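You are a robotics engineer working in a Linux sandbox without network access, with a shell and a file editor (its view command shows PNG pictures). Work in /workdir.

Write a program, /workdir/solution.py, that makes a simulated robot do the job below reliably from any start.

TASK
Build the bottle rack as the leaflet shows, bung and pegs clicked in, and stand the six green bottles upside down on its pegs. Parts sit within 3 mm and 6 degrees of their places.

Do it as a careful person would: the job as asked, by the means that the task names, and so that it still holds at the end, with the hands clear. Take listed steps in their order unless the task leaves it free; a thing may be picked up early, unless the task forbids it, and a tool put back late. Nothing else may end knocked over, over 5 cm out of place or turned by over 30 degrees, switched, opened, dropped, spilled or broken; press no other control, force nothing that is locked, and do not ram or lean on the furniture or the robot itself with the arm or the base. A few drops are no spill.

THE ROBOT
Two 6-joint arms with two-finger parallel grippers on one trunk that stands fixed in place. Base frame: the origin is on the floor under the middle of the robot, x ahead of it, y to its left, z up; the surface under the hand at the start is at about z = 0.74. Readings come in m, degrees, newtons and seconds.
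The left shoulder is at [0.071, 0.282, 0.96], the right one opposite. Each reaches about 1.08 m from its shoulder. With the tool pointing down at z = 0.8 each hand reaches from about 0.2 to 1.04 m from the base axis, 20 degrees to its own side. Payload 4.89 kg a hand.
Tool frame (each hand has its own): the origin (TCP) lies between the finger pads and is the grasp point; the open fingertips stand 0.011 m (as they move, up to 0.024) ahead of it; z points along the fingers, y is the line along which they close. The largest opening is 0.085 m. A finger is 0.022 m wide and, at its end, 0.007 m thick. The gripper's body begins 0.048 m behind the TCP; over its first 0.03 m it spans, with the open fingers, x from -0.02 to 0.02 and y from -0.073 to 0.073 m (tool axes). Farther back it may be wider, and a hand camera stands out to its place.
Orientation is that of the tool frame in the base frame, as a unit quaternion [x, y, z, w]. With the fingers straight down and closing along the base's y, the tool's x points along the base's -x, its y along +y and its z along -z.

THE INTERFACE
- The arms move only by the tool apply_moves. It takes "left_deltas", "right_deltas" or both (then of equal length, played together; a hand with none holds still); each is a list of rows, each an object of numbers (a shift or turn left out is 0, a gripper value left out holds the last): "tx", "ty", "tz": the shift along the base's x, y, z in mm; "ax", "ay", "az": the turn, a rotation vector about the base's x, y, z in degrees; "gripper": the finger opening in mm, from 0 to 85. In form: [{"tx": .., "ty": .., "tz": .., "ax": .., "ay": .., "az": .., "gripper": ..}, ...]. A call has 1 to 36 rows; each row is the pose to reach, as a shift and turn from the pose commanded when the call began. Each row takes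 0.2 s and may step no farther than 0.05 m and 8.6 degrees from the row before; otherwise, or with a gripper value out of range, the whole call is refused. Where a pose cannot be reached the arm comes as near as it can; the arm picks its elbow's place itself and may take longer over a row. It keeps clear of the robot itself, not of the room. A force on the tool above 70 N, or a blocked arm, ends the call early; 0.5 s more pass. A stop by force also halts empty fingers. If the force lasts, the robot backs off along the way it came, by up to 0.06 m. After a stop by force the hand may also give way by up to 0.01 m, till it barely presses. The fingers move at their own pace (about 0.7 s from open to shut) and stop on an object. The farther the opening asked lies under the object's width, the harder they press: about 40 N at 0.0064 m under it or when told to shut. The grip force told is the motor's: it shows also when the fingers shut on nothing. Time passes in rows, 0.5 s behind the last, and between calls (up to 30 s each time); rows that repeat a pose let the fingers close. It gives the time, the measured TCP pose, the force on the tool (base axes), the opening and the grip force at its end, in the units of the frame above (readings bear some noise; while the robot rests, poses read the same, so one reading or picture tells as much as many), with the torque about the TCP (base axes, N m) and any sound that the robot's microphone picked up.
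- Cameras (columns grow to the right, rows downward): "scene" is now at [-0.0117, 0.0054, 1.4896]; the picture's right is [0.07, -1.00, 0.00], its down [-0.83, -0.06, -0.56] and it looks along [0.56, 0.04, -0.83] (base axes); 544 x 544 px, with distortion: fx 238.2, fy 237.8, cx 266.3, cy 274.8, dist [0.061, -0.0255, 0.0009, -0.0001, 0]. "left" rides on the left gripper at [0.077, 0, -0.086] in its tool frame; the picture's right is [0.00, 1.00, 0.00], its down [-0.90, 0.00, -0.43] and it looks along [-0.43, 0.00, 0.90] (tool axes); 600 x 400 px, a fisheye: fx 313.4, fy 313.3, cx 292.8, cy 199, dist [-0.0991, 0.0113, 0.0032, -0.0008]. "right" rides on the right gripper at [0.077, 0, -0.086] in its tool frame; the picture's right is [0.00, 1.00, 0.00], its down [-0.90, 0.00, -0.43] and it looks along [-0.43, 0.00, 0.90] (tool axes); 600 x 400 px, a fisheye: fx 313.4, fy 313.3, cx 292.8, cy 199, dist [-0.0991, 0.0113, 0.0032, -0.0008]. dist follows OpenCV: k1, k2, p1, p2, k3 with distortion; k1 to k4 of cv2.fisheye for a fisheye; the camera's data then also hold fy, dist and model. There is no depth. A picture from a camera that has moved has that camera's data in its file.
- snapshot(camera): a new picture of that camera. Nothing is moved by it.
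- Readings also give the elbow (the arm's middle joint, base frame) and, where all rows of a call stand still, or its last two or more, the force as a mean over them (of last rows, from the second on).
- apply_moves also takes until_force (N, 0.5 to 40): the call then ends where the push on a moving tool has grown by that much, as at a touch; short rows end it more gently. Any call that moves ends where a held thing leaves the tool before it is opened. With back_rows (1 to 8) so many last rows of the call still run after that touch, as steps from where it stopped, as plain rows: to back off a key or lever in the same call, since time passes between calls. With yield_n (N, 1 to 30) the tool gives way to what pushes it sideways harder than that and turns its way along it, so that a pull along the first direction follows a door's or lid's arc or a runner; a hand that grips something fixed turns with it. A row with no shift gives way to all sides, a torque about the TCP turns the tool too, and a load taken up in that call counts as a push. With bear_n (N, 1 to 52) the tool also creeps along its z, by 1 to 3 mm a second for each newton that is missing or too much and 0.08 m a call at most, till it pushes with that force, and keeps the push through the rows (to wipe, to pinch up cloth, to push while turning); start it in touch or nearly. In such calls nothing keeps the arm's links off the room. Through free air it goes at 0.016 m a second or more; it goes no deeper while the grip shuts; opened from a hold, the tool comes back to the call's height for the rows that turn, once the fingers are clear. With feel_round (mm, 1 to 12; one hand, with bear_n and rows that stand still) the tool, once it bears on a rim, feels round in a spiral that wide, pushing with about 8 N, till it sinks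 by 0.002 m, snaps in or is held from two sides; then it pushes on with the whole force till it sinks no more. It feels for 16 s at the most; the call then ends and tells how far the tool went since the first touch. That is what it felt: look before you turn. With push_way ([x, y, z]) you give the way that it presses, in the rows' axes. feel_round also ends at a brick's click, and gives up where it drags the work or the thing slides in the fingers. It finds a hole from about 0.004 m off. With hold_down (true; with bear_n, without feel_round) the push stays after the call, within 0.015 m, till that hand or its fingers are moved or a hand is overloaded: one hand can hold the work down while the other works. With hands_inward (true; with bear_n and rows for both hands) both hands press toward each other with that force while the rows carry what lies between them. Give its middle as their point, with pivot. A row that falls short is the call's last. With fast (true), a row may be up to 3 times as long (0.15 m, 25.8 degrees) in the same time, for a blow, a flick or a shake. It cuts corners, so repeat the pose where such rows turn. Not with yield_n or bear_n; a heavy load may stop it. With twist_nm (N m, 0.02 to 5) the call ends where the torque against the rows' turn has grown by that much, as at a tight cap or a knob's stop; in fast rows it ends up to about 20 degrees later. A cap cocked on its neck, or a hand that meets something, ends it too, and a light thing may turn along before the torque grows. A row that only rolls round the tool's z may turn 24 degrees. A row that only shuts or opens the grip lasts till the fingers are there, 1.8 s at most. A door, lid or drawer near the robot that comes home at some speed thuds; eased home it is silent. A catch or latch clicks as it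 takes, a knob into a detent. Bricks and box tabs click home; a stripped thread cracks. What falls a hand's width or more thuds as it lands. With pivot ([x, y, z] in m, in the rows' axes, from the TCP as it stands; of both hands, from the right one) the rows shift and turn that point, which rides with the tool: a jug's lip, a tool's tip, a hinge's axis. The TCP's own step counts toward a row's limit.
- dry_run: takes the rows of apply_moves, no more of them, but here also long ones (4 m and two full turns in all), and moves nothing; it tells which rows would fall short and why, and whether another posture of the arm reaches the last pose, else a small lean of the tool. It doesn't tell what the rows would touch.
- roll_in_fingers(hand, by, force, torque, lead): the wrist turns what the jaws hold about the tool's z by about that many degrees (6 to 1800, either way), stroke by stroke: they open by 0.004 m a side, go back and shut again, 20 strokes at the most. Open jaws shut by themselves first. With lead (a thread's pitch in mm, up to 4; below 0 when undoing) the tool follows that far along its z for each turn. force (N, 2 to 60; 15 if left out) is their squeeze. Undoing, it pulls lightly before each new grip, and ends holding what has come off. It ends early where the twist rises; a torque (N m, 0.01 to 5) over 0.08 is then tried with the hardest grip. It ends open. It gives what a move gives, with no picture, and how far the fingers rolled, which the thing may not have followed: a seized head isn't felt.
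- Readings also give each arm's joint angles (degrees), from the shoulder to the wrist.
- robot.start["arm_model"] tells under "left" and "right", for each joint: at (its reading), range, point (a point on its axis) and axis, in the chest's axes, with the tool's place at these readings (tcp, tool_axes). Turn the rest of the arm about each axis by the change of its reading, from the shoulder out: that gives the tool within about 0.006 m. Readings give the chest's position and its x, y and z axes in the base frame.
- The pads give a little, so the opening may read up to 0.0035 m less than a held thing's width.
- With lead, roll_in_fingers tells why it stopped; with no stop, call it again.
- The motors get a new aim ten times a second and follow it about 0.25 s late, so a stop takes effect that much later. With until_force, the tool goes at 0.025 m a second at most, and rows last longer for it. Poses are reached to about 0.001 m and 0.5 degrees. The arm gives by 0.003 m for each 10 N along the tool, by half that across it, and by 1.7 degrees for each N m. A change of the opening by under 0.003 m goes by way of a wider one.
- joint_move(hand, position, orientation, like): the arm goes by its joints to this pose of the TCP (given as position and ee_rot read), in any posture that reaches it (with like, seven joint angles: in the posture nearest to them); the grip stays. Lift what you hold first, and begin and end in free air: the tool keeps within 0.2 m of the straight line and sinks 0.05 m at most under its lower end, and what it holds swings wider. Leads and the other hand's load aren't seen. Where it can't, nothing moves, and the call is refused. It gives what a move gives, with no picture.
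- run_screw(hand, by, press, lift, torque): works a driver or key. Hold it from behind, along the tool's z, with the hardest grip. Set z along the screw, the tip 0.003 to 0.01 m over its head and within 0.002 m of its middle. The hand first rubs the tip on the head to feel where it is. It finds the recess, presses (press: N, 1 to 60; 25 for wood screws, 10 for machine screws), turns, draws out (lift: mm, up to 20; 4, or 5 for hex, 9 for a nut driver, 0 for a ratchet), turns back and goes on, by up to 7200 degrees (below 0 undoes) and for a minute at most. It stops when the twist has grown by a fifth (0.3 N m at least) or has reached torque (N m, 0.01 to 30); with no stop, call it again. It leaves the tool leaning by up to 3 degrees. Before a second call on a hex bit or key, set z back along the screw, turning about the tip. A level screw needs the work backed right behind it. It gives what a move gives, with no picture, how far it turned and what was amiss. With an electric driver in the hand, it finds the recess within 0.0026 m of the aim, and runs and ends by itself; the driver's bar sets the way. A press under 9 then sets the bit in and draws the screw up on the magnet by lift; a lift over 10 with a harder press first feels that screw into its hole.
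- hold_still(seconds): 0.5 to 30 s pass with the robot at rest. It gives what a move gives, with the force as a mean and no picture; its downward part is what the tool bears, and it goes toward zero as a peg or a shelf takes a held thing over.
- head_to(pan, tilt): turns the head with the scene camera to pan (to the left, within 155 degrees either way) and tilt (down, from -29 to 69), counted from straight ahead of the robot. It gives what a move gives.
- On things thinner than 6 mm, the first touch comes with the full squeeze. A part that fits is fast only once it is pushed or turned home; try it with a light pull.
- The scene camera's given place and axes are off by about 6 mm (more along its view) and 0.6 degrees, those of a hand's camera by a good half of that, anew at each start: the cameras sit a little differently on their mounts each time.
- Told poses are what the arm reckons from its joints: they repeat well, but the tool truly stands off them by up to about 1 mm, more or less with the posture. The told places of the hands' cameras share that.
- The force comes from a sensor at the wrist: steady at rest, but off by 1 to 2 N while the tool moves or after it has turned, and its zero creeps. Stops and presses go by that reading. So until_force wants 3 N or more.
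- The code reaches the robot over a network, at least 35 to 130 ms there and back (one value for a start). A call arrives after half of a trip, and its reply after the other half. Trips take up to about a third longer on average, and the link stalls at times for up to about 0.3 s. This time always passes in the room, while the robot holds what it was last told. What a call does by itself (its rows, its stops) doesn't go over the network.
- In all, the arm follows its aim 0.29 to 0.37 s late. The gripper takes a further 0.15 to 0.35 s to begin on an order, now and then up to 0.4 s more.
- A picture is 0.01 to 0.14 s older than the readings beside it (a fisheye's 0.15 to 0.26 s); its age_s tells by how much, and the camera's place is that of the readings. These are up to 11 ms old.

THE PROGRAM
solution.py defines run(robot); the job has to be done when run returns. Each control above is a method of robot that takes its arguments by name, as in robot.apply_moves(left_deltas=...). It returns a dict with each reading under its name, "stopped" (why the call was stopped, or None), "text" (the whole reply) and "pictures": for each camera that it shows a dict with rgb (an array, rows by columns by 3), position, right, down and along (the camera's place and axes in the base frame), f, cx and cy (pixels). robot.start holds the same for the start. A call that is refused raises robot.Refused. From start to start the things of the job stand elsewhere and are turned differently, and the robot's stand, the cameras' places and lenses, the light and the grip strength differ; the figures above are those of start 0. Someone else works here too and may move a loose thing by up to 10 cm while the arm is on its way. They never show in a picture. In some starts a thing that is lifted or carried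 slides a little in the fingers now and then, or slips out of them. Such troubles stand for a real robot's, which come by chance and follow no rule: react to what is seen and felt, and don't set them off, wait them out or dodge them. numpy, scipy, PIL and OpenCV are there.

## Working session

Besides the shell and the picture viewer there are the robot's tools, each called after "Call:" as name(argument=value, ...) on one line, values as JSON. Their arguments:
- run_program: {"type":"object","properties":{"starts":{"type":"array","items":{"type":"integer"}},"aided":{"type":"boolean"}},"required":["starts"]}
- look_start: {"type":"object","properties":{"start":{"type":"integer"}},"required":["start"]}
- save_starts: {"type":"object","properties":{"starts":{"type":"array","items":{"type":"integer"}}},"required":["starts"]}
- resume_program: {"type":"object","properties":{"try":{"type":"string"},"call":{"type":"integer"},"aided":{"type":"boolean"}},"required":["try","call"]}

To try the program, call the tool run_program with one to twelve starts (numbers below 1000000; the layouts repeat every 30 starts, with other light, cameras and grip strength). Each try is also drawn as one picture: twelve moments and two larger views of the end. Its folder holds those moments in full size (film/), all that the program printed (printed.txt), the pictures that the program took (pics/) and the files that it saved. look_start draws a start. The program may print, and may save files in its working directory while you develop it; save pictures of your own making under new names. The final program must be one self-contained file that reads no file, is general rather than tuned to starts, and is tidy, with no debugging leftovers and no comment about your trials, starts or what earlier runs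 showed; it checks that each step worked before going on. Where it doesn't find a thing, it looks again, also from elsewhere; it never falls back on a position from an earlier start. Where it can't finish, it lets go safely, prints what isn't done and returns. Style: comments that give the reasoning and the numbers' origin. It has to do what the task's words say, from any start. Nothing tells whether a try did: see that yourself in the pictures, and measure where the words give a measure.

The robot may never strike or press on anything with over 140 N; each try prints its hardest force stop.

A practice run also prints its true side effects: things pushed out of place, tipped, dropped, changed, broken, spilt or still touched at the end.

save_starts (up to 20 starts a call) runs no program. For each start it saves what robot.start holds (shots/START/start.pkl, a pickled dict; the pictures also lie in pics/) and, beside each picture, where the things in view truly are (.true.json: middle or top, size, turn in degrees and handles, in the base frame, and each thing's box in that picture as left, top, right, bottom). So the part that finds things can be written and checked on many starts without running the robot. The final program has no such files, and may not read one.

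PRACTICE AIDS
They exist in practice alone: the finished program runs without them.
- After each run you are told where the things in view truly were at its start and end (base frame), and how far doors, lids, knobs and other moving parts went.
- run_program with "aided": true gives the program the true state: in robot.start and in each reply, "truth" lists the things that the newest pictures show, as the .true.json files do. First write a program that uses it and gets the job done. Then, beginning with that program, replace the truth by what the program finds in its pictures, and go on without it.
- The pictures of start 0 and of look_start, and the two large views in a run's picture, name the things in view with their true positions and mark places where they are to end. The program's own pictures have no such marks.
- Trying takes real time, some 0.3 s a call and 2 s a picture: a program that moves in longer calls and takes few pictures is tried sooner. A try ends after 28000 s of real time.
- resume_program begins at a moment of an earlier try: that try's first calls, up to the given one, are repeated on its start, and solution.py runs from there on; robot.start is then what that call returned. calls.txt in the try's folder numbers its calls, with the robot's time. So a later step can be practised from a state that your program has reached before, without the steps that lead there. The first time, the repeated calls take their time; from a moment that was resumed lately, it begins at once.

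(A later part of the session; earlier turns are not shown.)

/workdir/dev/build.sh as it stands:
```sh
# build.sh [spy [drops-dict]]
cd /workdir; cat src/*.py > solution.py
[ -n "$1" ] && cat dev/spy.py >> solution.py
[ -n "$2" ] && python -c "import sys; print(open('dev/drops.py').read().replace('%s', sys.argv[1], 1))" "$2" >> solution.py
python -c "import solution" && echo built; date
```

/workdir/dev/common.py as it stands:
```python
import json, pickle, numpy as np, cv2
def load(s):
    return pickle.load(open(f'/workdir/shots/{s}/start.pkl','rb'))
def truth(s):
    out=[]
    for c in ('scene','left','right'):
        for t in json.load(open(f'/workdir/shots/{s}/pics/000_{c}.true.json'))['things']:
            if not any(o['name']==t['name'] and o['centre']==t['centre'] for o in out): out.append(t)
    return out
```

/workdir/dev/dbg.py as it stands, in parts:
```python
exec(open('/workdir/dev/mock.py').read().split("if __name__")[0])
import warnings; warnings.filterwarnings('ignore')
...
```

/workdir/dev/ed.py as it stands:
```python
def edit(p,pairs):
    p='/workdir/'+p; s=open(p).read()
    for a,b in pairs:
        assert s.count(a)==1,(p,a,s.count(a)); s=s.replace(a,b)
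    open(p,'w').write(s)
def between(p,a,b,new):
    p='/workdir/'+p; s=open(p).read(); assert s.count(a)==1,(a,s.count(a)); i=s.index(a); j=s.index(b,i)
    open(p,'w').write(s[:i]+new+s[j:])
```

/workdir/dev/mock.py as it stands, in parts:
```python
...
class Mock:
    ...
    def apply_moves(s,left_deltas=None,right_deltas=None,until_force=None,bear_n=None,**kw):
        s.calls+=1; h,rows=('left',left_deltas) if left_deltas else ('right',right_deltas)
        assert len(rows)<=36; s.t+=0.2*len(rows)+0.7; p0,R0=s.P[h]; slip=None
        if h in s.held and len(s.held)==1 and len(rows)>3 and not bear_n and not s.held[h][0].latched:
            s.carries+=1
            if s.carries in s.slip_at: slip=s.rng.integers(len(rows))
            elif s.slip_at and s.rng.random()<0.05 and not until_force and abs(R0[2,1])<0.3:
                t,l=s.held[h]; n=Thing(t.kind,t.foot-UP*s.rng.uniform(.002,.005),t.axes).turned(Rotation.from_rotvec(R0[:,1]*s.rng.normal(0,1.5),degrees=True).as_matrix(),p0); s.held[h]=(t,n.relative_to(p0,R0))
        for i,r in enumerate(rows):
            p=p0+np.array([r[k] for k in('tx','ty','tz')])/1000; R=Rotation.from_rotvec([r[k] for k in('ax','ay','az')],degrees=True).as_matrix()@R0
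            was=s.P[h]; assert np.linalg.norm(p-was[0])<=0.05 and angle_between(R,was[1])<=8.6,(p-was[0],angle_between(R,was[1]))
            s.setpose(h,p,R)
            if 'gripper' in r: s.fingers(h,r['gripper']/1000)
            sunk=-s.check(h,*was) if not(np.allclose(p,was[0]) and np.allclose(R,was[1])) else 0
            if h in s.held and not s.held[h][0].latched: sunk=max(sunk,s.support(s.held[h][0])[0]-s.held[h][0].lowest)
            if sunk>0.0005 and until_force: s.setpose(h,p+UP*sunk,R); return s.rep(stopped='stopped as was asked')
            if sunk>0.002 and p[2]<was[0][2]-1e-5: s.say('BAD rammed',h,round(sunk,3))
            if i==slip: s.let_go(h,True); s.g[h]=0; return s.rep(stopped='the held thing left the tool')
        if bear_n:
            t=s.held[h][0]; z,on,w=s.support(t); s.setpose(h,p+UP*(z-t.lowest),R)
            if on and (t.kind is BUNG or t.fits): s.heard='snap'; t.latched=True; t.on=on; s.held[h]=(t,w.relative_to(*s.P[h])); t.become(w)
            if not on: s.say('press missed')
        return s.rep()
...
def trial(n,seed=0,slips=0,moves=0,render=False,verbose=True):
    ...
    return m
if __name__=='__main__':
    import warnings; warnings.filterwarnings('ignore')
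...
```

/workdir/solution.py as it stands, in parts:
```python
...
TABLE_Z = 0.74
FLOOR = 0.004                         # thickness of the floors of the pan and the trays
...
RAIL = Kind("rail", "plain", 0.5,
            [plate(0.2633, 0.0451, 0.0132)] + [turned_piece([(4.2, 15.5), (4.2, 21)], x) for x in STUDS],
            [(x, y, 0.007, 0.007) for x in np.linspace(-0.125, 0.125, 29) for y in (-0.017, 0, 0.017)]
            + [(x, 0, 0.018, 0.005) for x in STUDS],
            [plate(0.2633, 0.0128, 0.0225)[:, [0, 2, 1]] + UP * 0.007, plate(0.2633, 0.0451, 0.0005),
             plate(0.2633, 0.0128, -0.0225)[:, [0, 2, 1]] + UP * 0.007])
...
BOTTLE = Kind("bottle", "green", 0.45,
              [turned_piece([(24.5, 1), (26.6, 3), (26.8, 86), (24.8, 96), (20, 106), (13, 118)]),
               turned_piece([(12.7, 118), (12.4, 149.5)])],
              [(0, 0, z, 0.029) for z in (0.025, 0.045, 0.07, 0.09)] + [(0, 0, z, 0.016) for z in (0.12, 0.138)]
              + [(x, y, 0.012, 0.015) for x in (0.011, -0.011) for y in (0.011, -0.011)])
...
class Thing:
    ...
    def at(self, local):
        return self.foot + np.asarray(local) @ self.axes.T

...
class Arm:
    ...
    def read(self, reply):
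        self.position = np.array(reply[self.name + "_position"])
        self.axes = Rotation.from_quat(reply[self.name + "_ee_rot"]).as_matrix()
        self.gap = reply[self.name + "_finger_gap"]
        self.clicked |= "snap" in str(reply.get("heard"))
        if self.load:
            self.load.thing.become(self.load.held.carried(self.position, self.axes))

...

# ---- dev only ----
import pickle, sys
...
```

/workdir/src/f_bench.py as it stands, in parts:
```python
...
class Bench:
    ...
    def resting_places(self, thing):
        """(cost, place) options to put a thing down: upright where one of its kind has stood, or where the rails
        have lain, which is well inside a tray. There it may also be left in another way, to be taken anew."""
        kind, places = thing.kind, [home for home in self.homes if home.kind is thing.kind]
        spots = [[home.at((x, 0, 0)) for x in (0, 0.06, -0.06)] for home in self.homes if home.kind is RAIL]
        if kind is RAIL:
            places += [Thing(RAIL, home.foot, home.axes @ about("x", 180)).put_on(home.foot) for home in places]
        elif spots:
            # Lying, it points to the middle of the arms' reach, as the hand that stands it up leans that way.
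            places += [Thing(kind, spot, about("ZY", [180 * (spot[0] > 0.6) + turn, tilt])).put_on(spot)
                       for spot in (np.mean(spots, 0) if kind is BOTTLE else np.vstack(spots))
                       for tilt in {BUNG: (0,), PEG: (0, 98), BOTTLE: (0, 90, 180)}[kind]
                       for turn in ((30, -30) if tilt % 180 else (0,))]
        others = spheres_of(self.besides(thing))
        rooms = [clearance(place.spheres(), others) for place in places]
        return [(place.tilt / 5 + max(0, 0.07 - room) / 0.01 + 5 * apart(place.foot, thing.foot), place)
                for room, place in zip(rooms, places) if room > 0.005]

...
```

```bash
cd /workdir && python - <<'E'
import sys; sys.path.insert(0,'dev')
import common, numpy as np
for s in range(30):
    T=common.truth(s)
    f=lambda t:'(%.2f %.2f %d %s)'%(t['centre'][0],t['centre'][1],t['yaw'],'T' if t['foot_top_z'][0]<0.742 else 'y')
    print(s,'pan',f(T[0]),'rails',*[f(t) for t in T if t['name']=='peg rail'],'| on table:',*[t['name'].split()[-1]+f(t) for t in T[1:] if t['foot_top_z'][0]<0.742 and t['name']!='peg rail'], '| tilt',[t['name'] for t in T if t['tilt']>1])
E
```

```text
0 pan (0.73 0.10 -87 T) rails (0.73 -0.15 0 y) (0.73 -0.22 0 y) | on table: bottle(0.56 0.15 95 T) peg(1.01 -0.22 38 T) peg(0.71 -0.42 144 T) peg(0.90 -0.03 91 T) peg(1.01 -0.32 -93 T) | tilt []
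1 pan (0.63 -0.07 -170 T) rails (0.64 -0.25 0 y) (0.64 -0.32 0 y) | on table: bottle(0.71 0.11 177 T) peg(0.59 -0.56 161 T) peg(0.52 -0.51 91 T) peg(0.68 -0.56 150 T) peg(0.44 -0.38 87 T) peg(0.89 -0.40 36 T) | tilt []
2 pan (0.70 0.12 -90 T) rails (0.69 -0.10 0 y) (0.69 -0.17 0 y) | on table: bottle(0.53 0.16 101 T) bung(0.83 -0.04 -88 T) peg(0.65 -0.35 -75 T) peg(0.97 -0.14 -166 T) peg(0.89 -0.31 -83 T) peg(0.91 -0.15 61 T) | tilt []
3 pan (0.63 -0.08 -94 T) rails (0.58 -0.30 0 y) (0.58 -0.37 0 y) | on table: bottle(0.44 0.08 25 T) bottle(0.41 -0.06 -88 T) bung(0.81 -0.32 -41 T) peg(0.47 -0.57 -180 T) peg(0.43 -0.17 49 T) peg(0.64 -0.56 137 T) peg(0.82 -0.43 -149 T) peg(0.91 -0.41 11 T) | tilt []
4 pan (0.57 0.16 -86 T) rails (0.54 -0.10 0 y) (0.68 -0.36 0 T) | on table: bottle(0.40 0.24 142 T) peg(0.38 -0.39 2 T) peg(0.37 0.09 51 T) peg(0.75 -0.16 -162 T) peg(0.88 -0.20 14 T) | tilt ['bottle peg']
5 pan (0.66 0.05 -82 T) rails (0.64 -0.20 0 y) (0.64 -0.27 0 y) | on table: bottle(0.48 0.10 -60 T) peg(0.62 -0.46 -127 T) peg(0.60 -0.52 172 T) peg(0.47 -0.02 96 T) peg(0.93 -0.32 -36 T) peg(0.47 -0.48 -67 T) peg(0.85 -0.28 44 T) | tilt []
6 pan (0.70 0.09 -82 T) rails (0.69 -0.15 0 y) (0.67 -0.22 180 y) | on table: bottle(0.52 0.01 101 T) bung(0.54 -0.07 22 T) peg(0.55 -0.41 -137 T) peg(0.88 -0.22 -1 T) peg(0.90 -0.38 135 T) peg(0.80 -0.42 -180 T) | tilt []
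7 pan (0.70 0.08 -83 T) rails (0.70 -0.14 -1 y) (0.69 -0.22 -1 y) | on table: bottle(0.52 0.20 -148 T) peg(0.56 -0.41 -115 T) peg(0.50 -0.33 58 T) peg(0.69 -0.41 -161 T) | tilt []
8 pan (0.73 -0.02 -13 T) rails (0.73 -0.20 0 y) (0.73 -0.27 0 y) | on table: bottle(0.68 0.17 95 T) bottle(0.88 0.18 -11 T) bung(0.62 -0.43 93 T) peg(0.82 -0.49 141 T) peg(0.96 -0.28 179 T) peg(1.02 -0.30 -77 T) peg(0.72 -0.48 170 T) | tilt []
9 pan (0.44 0.07 -83 T) rails (0.54 -0.15 0 y) (0.54 -0.22 0 y) | on table: bottle(0.62 0.17 33 T) bung(0.70 -0.09 -106 T) peg(0.50 -0.46 -85 T) peg(0.64 -0.40 24 T) peg(0.35 -0.12 0 T) peg(0.55 -0.40 -95 T) | tilt []
10 pan (0.73 -0.02 -91 T) rails (0.69 -0.25 0 y) (0.69 -0.32 0 y) | on table: bottle(0.56 -0.07 160 T) bottle(0.53 0.07 -115 T) bung(0.90 -0.39 77 T) peg(0.58 -0.49 93 T) peg(0.68 -0.53 57 T) peg(0.58 -0.15 -23 T) peg(0.93 -0.33 142 T) | tilt []
11 pan (0.56 0.01 180 T) rails (0.54 -0.15 0 y) (0.54 -0.22 0 y) | on table: bottle(0.68 0.21 179 T) bottle(0.52 0.21 -11 T) bung(0.76 -0.23 -23 T) peg(0.51 -0.41 -3 T) peg(0.42 -0.47 -137 T) peg(0.35 -0.33 -26 T) peg(0.62 -0.45 26 T) peg(0.86 -0.23 -90 T) | tilt []
12 pan (0.62 0.09 -88 T) rails (0.58 -0.15 0 y) (0.58 -0.22 0 y) | on table: bottle(0.45 0.12 80 T) bung(0.80 -0.37 -72 T) peg(0.46 -0.46 -134 T) peg(0.40 -0.19 -130 T) peg(0.45 -0.07 -68 T) peg(0.62 -0.44 -75 T) | tilt []
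13 pan (0.59 -0.07 -96 T) rails (0.54 -0.30 0 y) (0.54 -0.37 0 y) | on table: bottle(0.39 0.01 -174 T) bung(0.76 -0.53 -141 T) peg(0.35 -0.25 -62 T) peg(0.42 -0.16 -54 T) peg(0.80 -0.41 -71 T) | tilt []
14 pan (0.64 0.08 77 T) rails (0.64 -0.15 0 y) (0.64 -0.22 0 y) | on table: bottle(0.46 0.24 3 T) bung(0.55 -0.42 99 T) peg(0.60 -0.42 -1 T) peg(0.82 -0.20 -15 T) peg(0.88 -0.29 130 T) peg(0.90 -0.22 122 T) | tilt []
15 pan (0.68 0.03 -14 T) rails (0.69 -0.20 0 y) (0.69 -0.27 0 y) | on table: bung(0.81 -0.14 34 T) peg(0.49 -0.15 121 T) peg(0.66 -0.52 86 T) peg(0.63 -0.46 165 T) peg(0.99 -0.21 28 T) | tilt []
16 pan (0.57 0.06 -97 T) rails (0.54 -0.20 0 y) (0.54 -0.27 0 y) | on table: bottle(0.40 0.18 -108 T) bottle(0.39 0.00 153 T) peg(0.42 -0.11 -174 T) peg(0.73 -0.44 -124 T) peg(0.79 -0.29 84 T) peg(0.51 -0.50 -44 T) peg(0.61 -0.52 -20 T) | tilt []
17 pan (0.65 0.10 -83 T) rails (0.64 -0.15 0 y) (0.64 -0.22 0 y) | on table: bottle(0.47 0.19 114 T) bung(0.84 -0.17 132 T) peg(0.49 0.10 -75 T) peg(0.63 -0.43 -106 T) peg(0.44 -0.23 -117 T) peg(0.72 -0.41 -167 T) peg(0.97 -0.22 121 T) | tilt []
18 pan (0.53 0.04 2 T) rails (0.54 -0.20 0 y) (0.54 -0.27 0 y) | on table: bung(0.44 -0.11 169 T) peg(0.62 -0.46 13 T) peg(0.52 -0.47 103 T) peg(0.56 -0.11 93 T) peg(0.83 -0.21 -104 T) peg(0.81 -0.30 -115 T) peg(0.35 -0.30 -68 T) | tilt []
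19 pan (0.63 0.07 -179 T) rails (0.66 -0.12 2 y) (0.80 -0.43 -15 T) | on table: bottle(0.78 0.23 -35 T) bottle(0.51 0.23 -119 T) peg(0.88 -0.31 139 T) peg(0.99 -0.15 20 T) | tilt []
20 pan (0.74 -0.02 -85 T) rails (0.69 -0.25 0 y) (0.69 -0.32 0 y) | on table: bottle(0.56 0.11 96 T) bottle(0.54 -0.00 121 T) peg(0.84 -0.55 48 T) peg(0.64 -0.54 72 T) peg(0.54 -0.12 88 T) peg(0.77 -0.58 53 T) | tilt []
21 pan (0.60 0.03 -87 T) rails (0.58 -0.20 0 y) (0.58 -0.27 0 y) | on table: bottle(0.42 0.03 125 T) bung(0.64 -0.52 -45 T) peg(0.52 -0.52 -106 T) peg(0.44 -0.10 -170 T) peg(0.69 -0.49 -91 T) | tilt []
22 pan (0.75 -0.03 -82 T) rails (0.73 -0.25 0 y) (0.73 -0.32 0 y) | on table: bottle(0.57 0.09 -9 T) bung(0.67 -0.56 98 T) peg(0.58 -0.17 -6 T) peg(0.94 -0.41 -38 T) peg(0.62 -0.53 93 T) peg(0.53 -0.43 137 T) | tilt []
23 pan (0.62 -0.03 -93 T) rails (0.58 -0.25 0 y) (0.58 -0.32 0 y) | on table: bottle(0.46 0.00 139 T) bottle(0.46 0.11 -27 T) bung(0.64 -0.51 108 T) peg(0.54 -0.57 163 T) peg(0.39 -0.26 -157 T) peg(0.46 -0.07 144 T) peg(0.86 -0.39 56 T) peg(0.49 -0.51 -88 T) | tilt []
24 pan (0.67 -0.04 -99 T) rails (0.64 -0.29 1 y) (0.64 -0.36 1 y) | on table: bottle(0.47 0.05 -111 T) bung(0.92 -0.39 -100 T) peg(0.53 -0.60 164 T) peg(0.49 -0.18 -13 T) peg(0.93 -0.49 15 T) peg(0.45 -0.52 -71 T) peg(0.77 -0.55 145 T) | tilt []
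25 pan (0.70 0.04 -96 T) rails (0.68 -0.20 4 y) (0.66 -0.27 2 y) | on table: bottle(0.53 0.16 -28 T) bottle(0.53 0.07 64 T) bung(0.75 -0.48 56 T) peg(0.94 -0.23 -165 T) peg(0.68 -0.49 93 T) peg(0.55 -0.51 42 T) peg(0.87 -0.41 157 T) peg(0.89 -0.34 -131 T) | tilt []
26 pan (0.73 -0.04 -87 T) rails (0.73 -0.30 0 y) (0.73 -0.37 0 y) | on table: bottle(0.55 -0.08 -139 T) bung(0.94 -0.55 -130 T) peg(0.55 -0.48 20 T) peg(0.72 -0.58 -166 T) peg(0.55 -0.34 -7 T) peg(0.97 -0.38 -62 T) peg(0.58 -0.21 119 T) | tilt []
27 pan (0.75 -0.02 -76 T) rails (0.73 -0.25 0 y) (0.73 -0.32 0 y) | on table: bottle(0.57 0.12 179 T) bung(0.82 -0.50 81 T) peg(0.56 -0.19 -95 T) peg(0.96 -0.40 -80 T) peg(0.68 -0.51 -114 T) peg(0.79 -0.55 -76 T) | tilt []
28 pan (0.62 0.07 -91 T) rails (0.58 -0.15 0 y) (0.58 -0.22 0 y) | on table: bottle(0.46 0.12 52 T) bung(0.80 -0.22 -74 T) peg(0.40 -0.26 74 T) peg(0.44 0.02 -40 T) peg(0.56 -0.43 36 T) peg(0.79 -0.34 167 T) | tilt []
29 pan (0.61 0.11 -86 T) rails (0.59 -0.14 1 y) (0.59 -0.22 1 y) | on table: bung(0.51 -0.41 66 T) peg(0.42 -0.42 8 T) peg(0.43 -0.05 169 T) peg(0.81 -0.20 -83 T) | tilt []
```

View /workdir/shots/4/pics/000_scene.png

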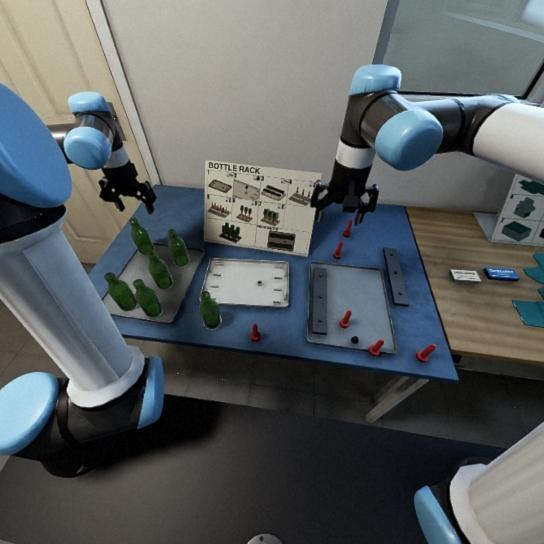

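```bash
cd /workdir && python - <<'E'
exec(open('dev/ed.py').read())
edit('src/f_bench.py',[('''        """(cost, place) options to put a thing down: upright where one of its kind has stood, or where the rails
        have lain, which is well inside a tray. There it may also be left in another way, to be taken anew."""
        kind, places = thing.kind, [home for home in self.homes if home.kind is thing.kind]
        spots = [[home.at((x, 0, 0)) for x in (0, 0.06, -0.06)] for home in self.homes if home.kind is RAIL]
''','''        """(cost, place) options to put a thing down: upright where one of its kind has stood, or where the rails
        have lain, which is known to be flat. There it may also be left in another way, to be taken anew. A bottle,
        being wider than a rail, goes between the places of those that lay in the tray."""
        kind, places = thing.kind, [home for home in self.homes if home.kind is thing.kind and home.tilt < 1]
        spots = [[home.at((x, 0, 0)) for x in (0, 0.06, -0.06)] for home in self.homes
                 if home.kind is RAIL and (kind is not BOTTLE or home.lowest > TABLE_Z + FLOOR / 2)]
''')])
E
cat > dev/smoke.py <<'E'
"""the built solution.py (with any dev hooks) against the mock"""
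exec(open('/workdir/dev/mock.py').read().split("if __name__")[0])
import os,warnings; warnings.filterwarnings('ignore'); os.chdir('/tmp')
src=open('/workdir/solution.py').read()
if '# ---- dev only' in src: exec(src[src.index('# ---- dev only'):])
trial(int(sys.argv[1]) if len(sys.argv)>1 else 4)
E
sh dev/build.sh spy "{'bung': (0.7,1), 'rail': (0.4,1), 'peg': (0.2,2), 'bottle': (0.25,3)}" && python dev/smoke.py 4 | cut -c1-150 | head -50; python -c "
import sys; sys.path.insert(0,'dev'); import common
print([t for t in common.truth(4) if t['tilt']>0])"
```

```text
built
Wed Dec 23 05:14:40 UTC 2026
19 DROP bung right [0.57 0.11 0.83]
20 Setback: the right hand's load slipped out.
95 DROP peg right [0.61 0.25 0.85]
96 Setback: the right hand's load slipped out.
243 DROP bottle left [0.59 0.21 1.1 ]
244 Setback: the left hand's load slipped out.
280 DROP bottle left [0.56 0.08 1.1 ]
281 Setback: the left hand's load slipped out.
4 0 FAIL bad 0 time 645 calls 345 pics 75 cpu 18 minroom 0.0045 rail 107
      20 let go bung drop 0.075 -> [0.58 0.12 0.76] tilt 57 yaw 84
      38 let go bung drop 0.004 -> [ 0.4  -0.2   0.76] tilt 0 yaw -40
      96 let go peg drop 0.010 -> [0.57 0.24 0.76] tilt 98 yaw -109
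      114 let go peg drop 0.000 -> [ 0.59 -0.1   0.76] tilt 98 yaw -150
      125 let go peg drop 0.000 -> [ 0.54 -0.1   0.78] tilt 0 yaw 20
      244 let go bottle drop 0.187 -> [0.56 0.35 0.77] tilt 90 yaw 1
      263 let go bottle drop 0.000 -> [ 0.47 -0.1   0.77] tilt 90 yaw 114
      274 let go bottle drop 0.000 -> [ 0.48 -0.1   0.82] tilt 0 yaw -30
      281 let go bottle drop 0.162 -> [ 0.5  -0.03  0.77] tilt 90 yaw 18
      299 let go bottle drop 0.000 -> [ 0.48 -0.1   0.77] tilt 90 yaw 1
      310 let go bottle drop 0.000 -> [ 0.48 -0.1   0.82] tilt 0 yaw -30
      344 let go bottle drop 0.204 -> [ 0.6  -0.02  0.79] tilt 90 yaw 72
      345 CRASH Traceback (most recent call last):
  File "<string>", line 204, in trial
  File "<string>", line 32, in run
  File "/workdir/src/g_job.py", line 128, in build
    self.advance(next(filter(None, empty)))
    ~~~~~~~~~~~~^^^^^^^^^^^^^^^^^^^^^^^^^^^
  File "/workdir/src/g_job.py", line 172, in advance
    self.hand_over()
    ~~~~~~~~~~~~~~^^
  File "/workdir/src/g_job.py", line 297, in hand_over
    left.move(pose_at(place, 180, 30, 90))
    ~~~~~~~~~^^^^^^^^^^^^^^^^^^^^^^^^^^^^^
  File "/workdir/src/e_arm.py", line 173, in move
    return self.play(self.line(self.pose, pose, step), **options)
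           ~~~~~~~~~^^^^^^^^^^^^^^^^^^^^^^^^^^^^^^^^^^^^^^^^^^^^^
  File "/workdir/src/e_arm.py", line 151, in play
    reply = self.robot.apply_moves(**{self.name + "_deltas": rows}, **options)
  File "<string>", line 21, in f
  File "<string>", line 52, in HOOK
  File "<string>", line 167, in apply_moves
KeyError: 'ax'

[{'name': 'bottle peg', 'centre': [0.37, -0.254, 0.785], 'size': [0.03, 0.03, 0.08], 'yaw': -135.0, 'tilt': 3, 'foot_top_z': [0.744, 0.826], 'box': [368, 339, 384, 357]}]
```

```bash
cd /workdir && sed -i "s/Rotation.from_rotvec(\[r\[k\] for k in('ax','ay','az')\]/Rotation.from_rotvec([r.get(k,0) for k in('ax','ay','az')]/" dev/mock.py && python dev/smoke.py 4 | cut -c1-150 | grep -v "let go" | head -20
```

```text
19 DROP bung right [0.57 0.11 0.83]
20 Setback: the right hand's load slipped out.
95 DROP peg right [0.61 0.25 0.85]
96 Setback: the right hand's load slipped out.
243 DROP bottle left [0.59 0.21 1.1 ]
244 Setback: the left hand's load slipped out.
280 DROP bottle left [0.56 0.08 1.1 ]
281 Setback: the left hand's load slipped out.
343 DROP bottle left [0.59 0.13 1.03]
344 Setback: the left hand's load slipped out.
477 The rack is built and holds the six bottles.
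4 0 OK  bad 0 time 929 calls 478 pics 98 cpu 27 minroom 0.0045 rail 107
```

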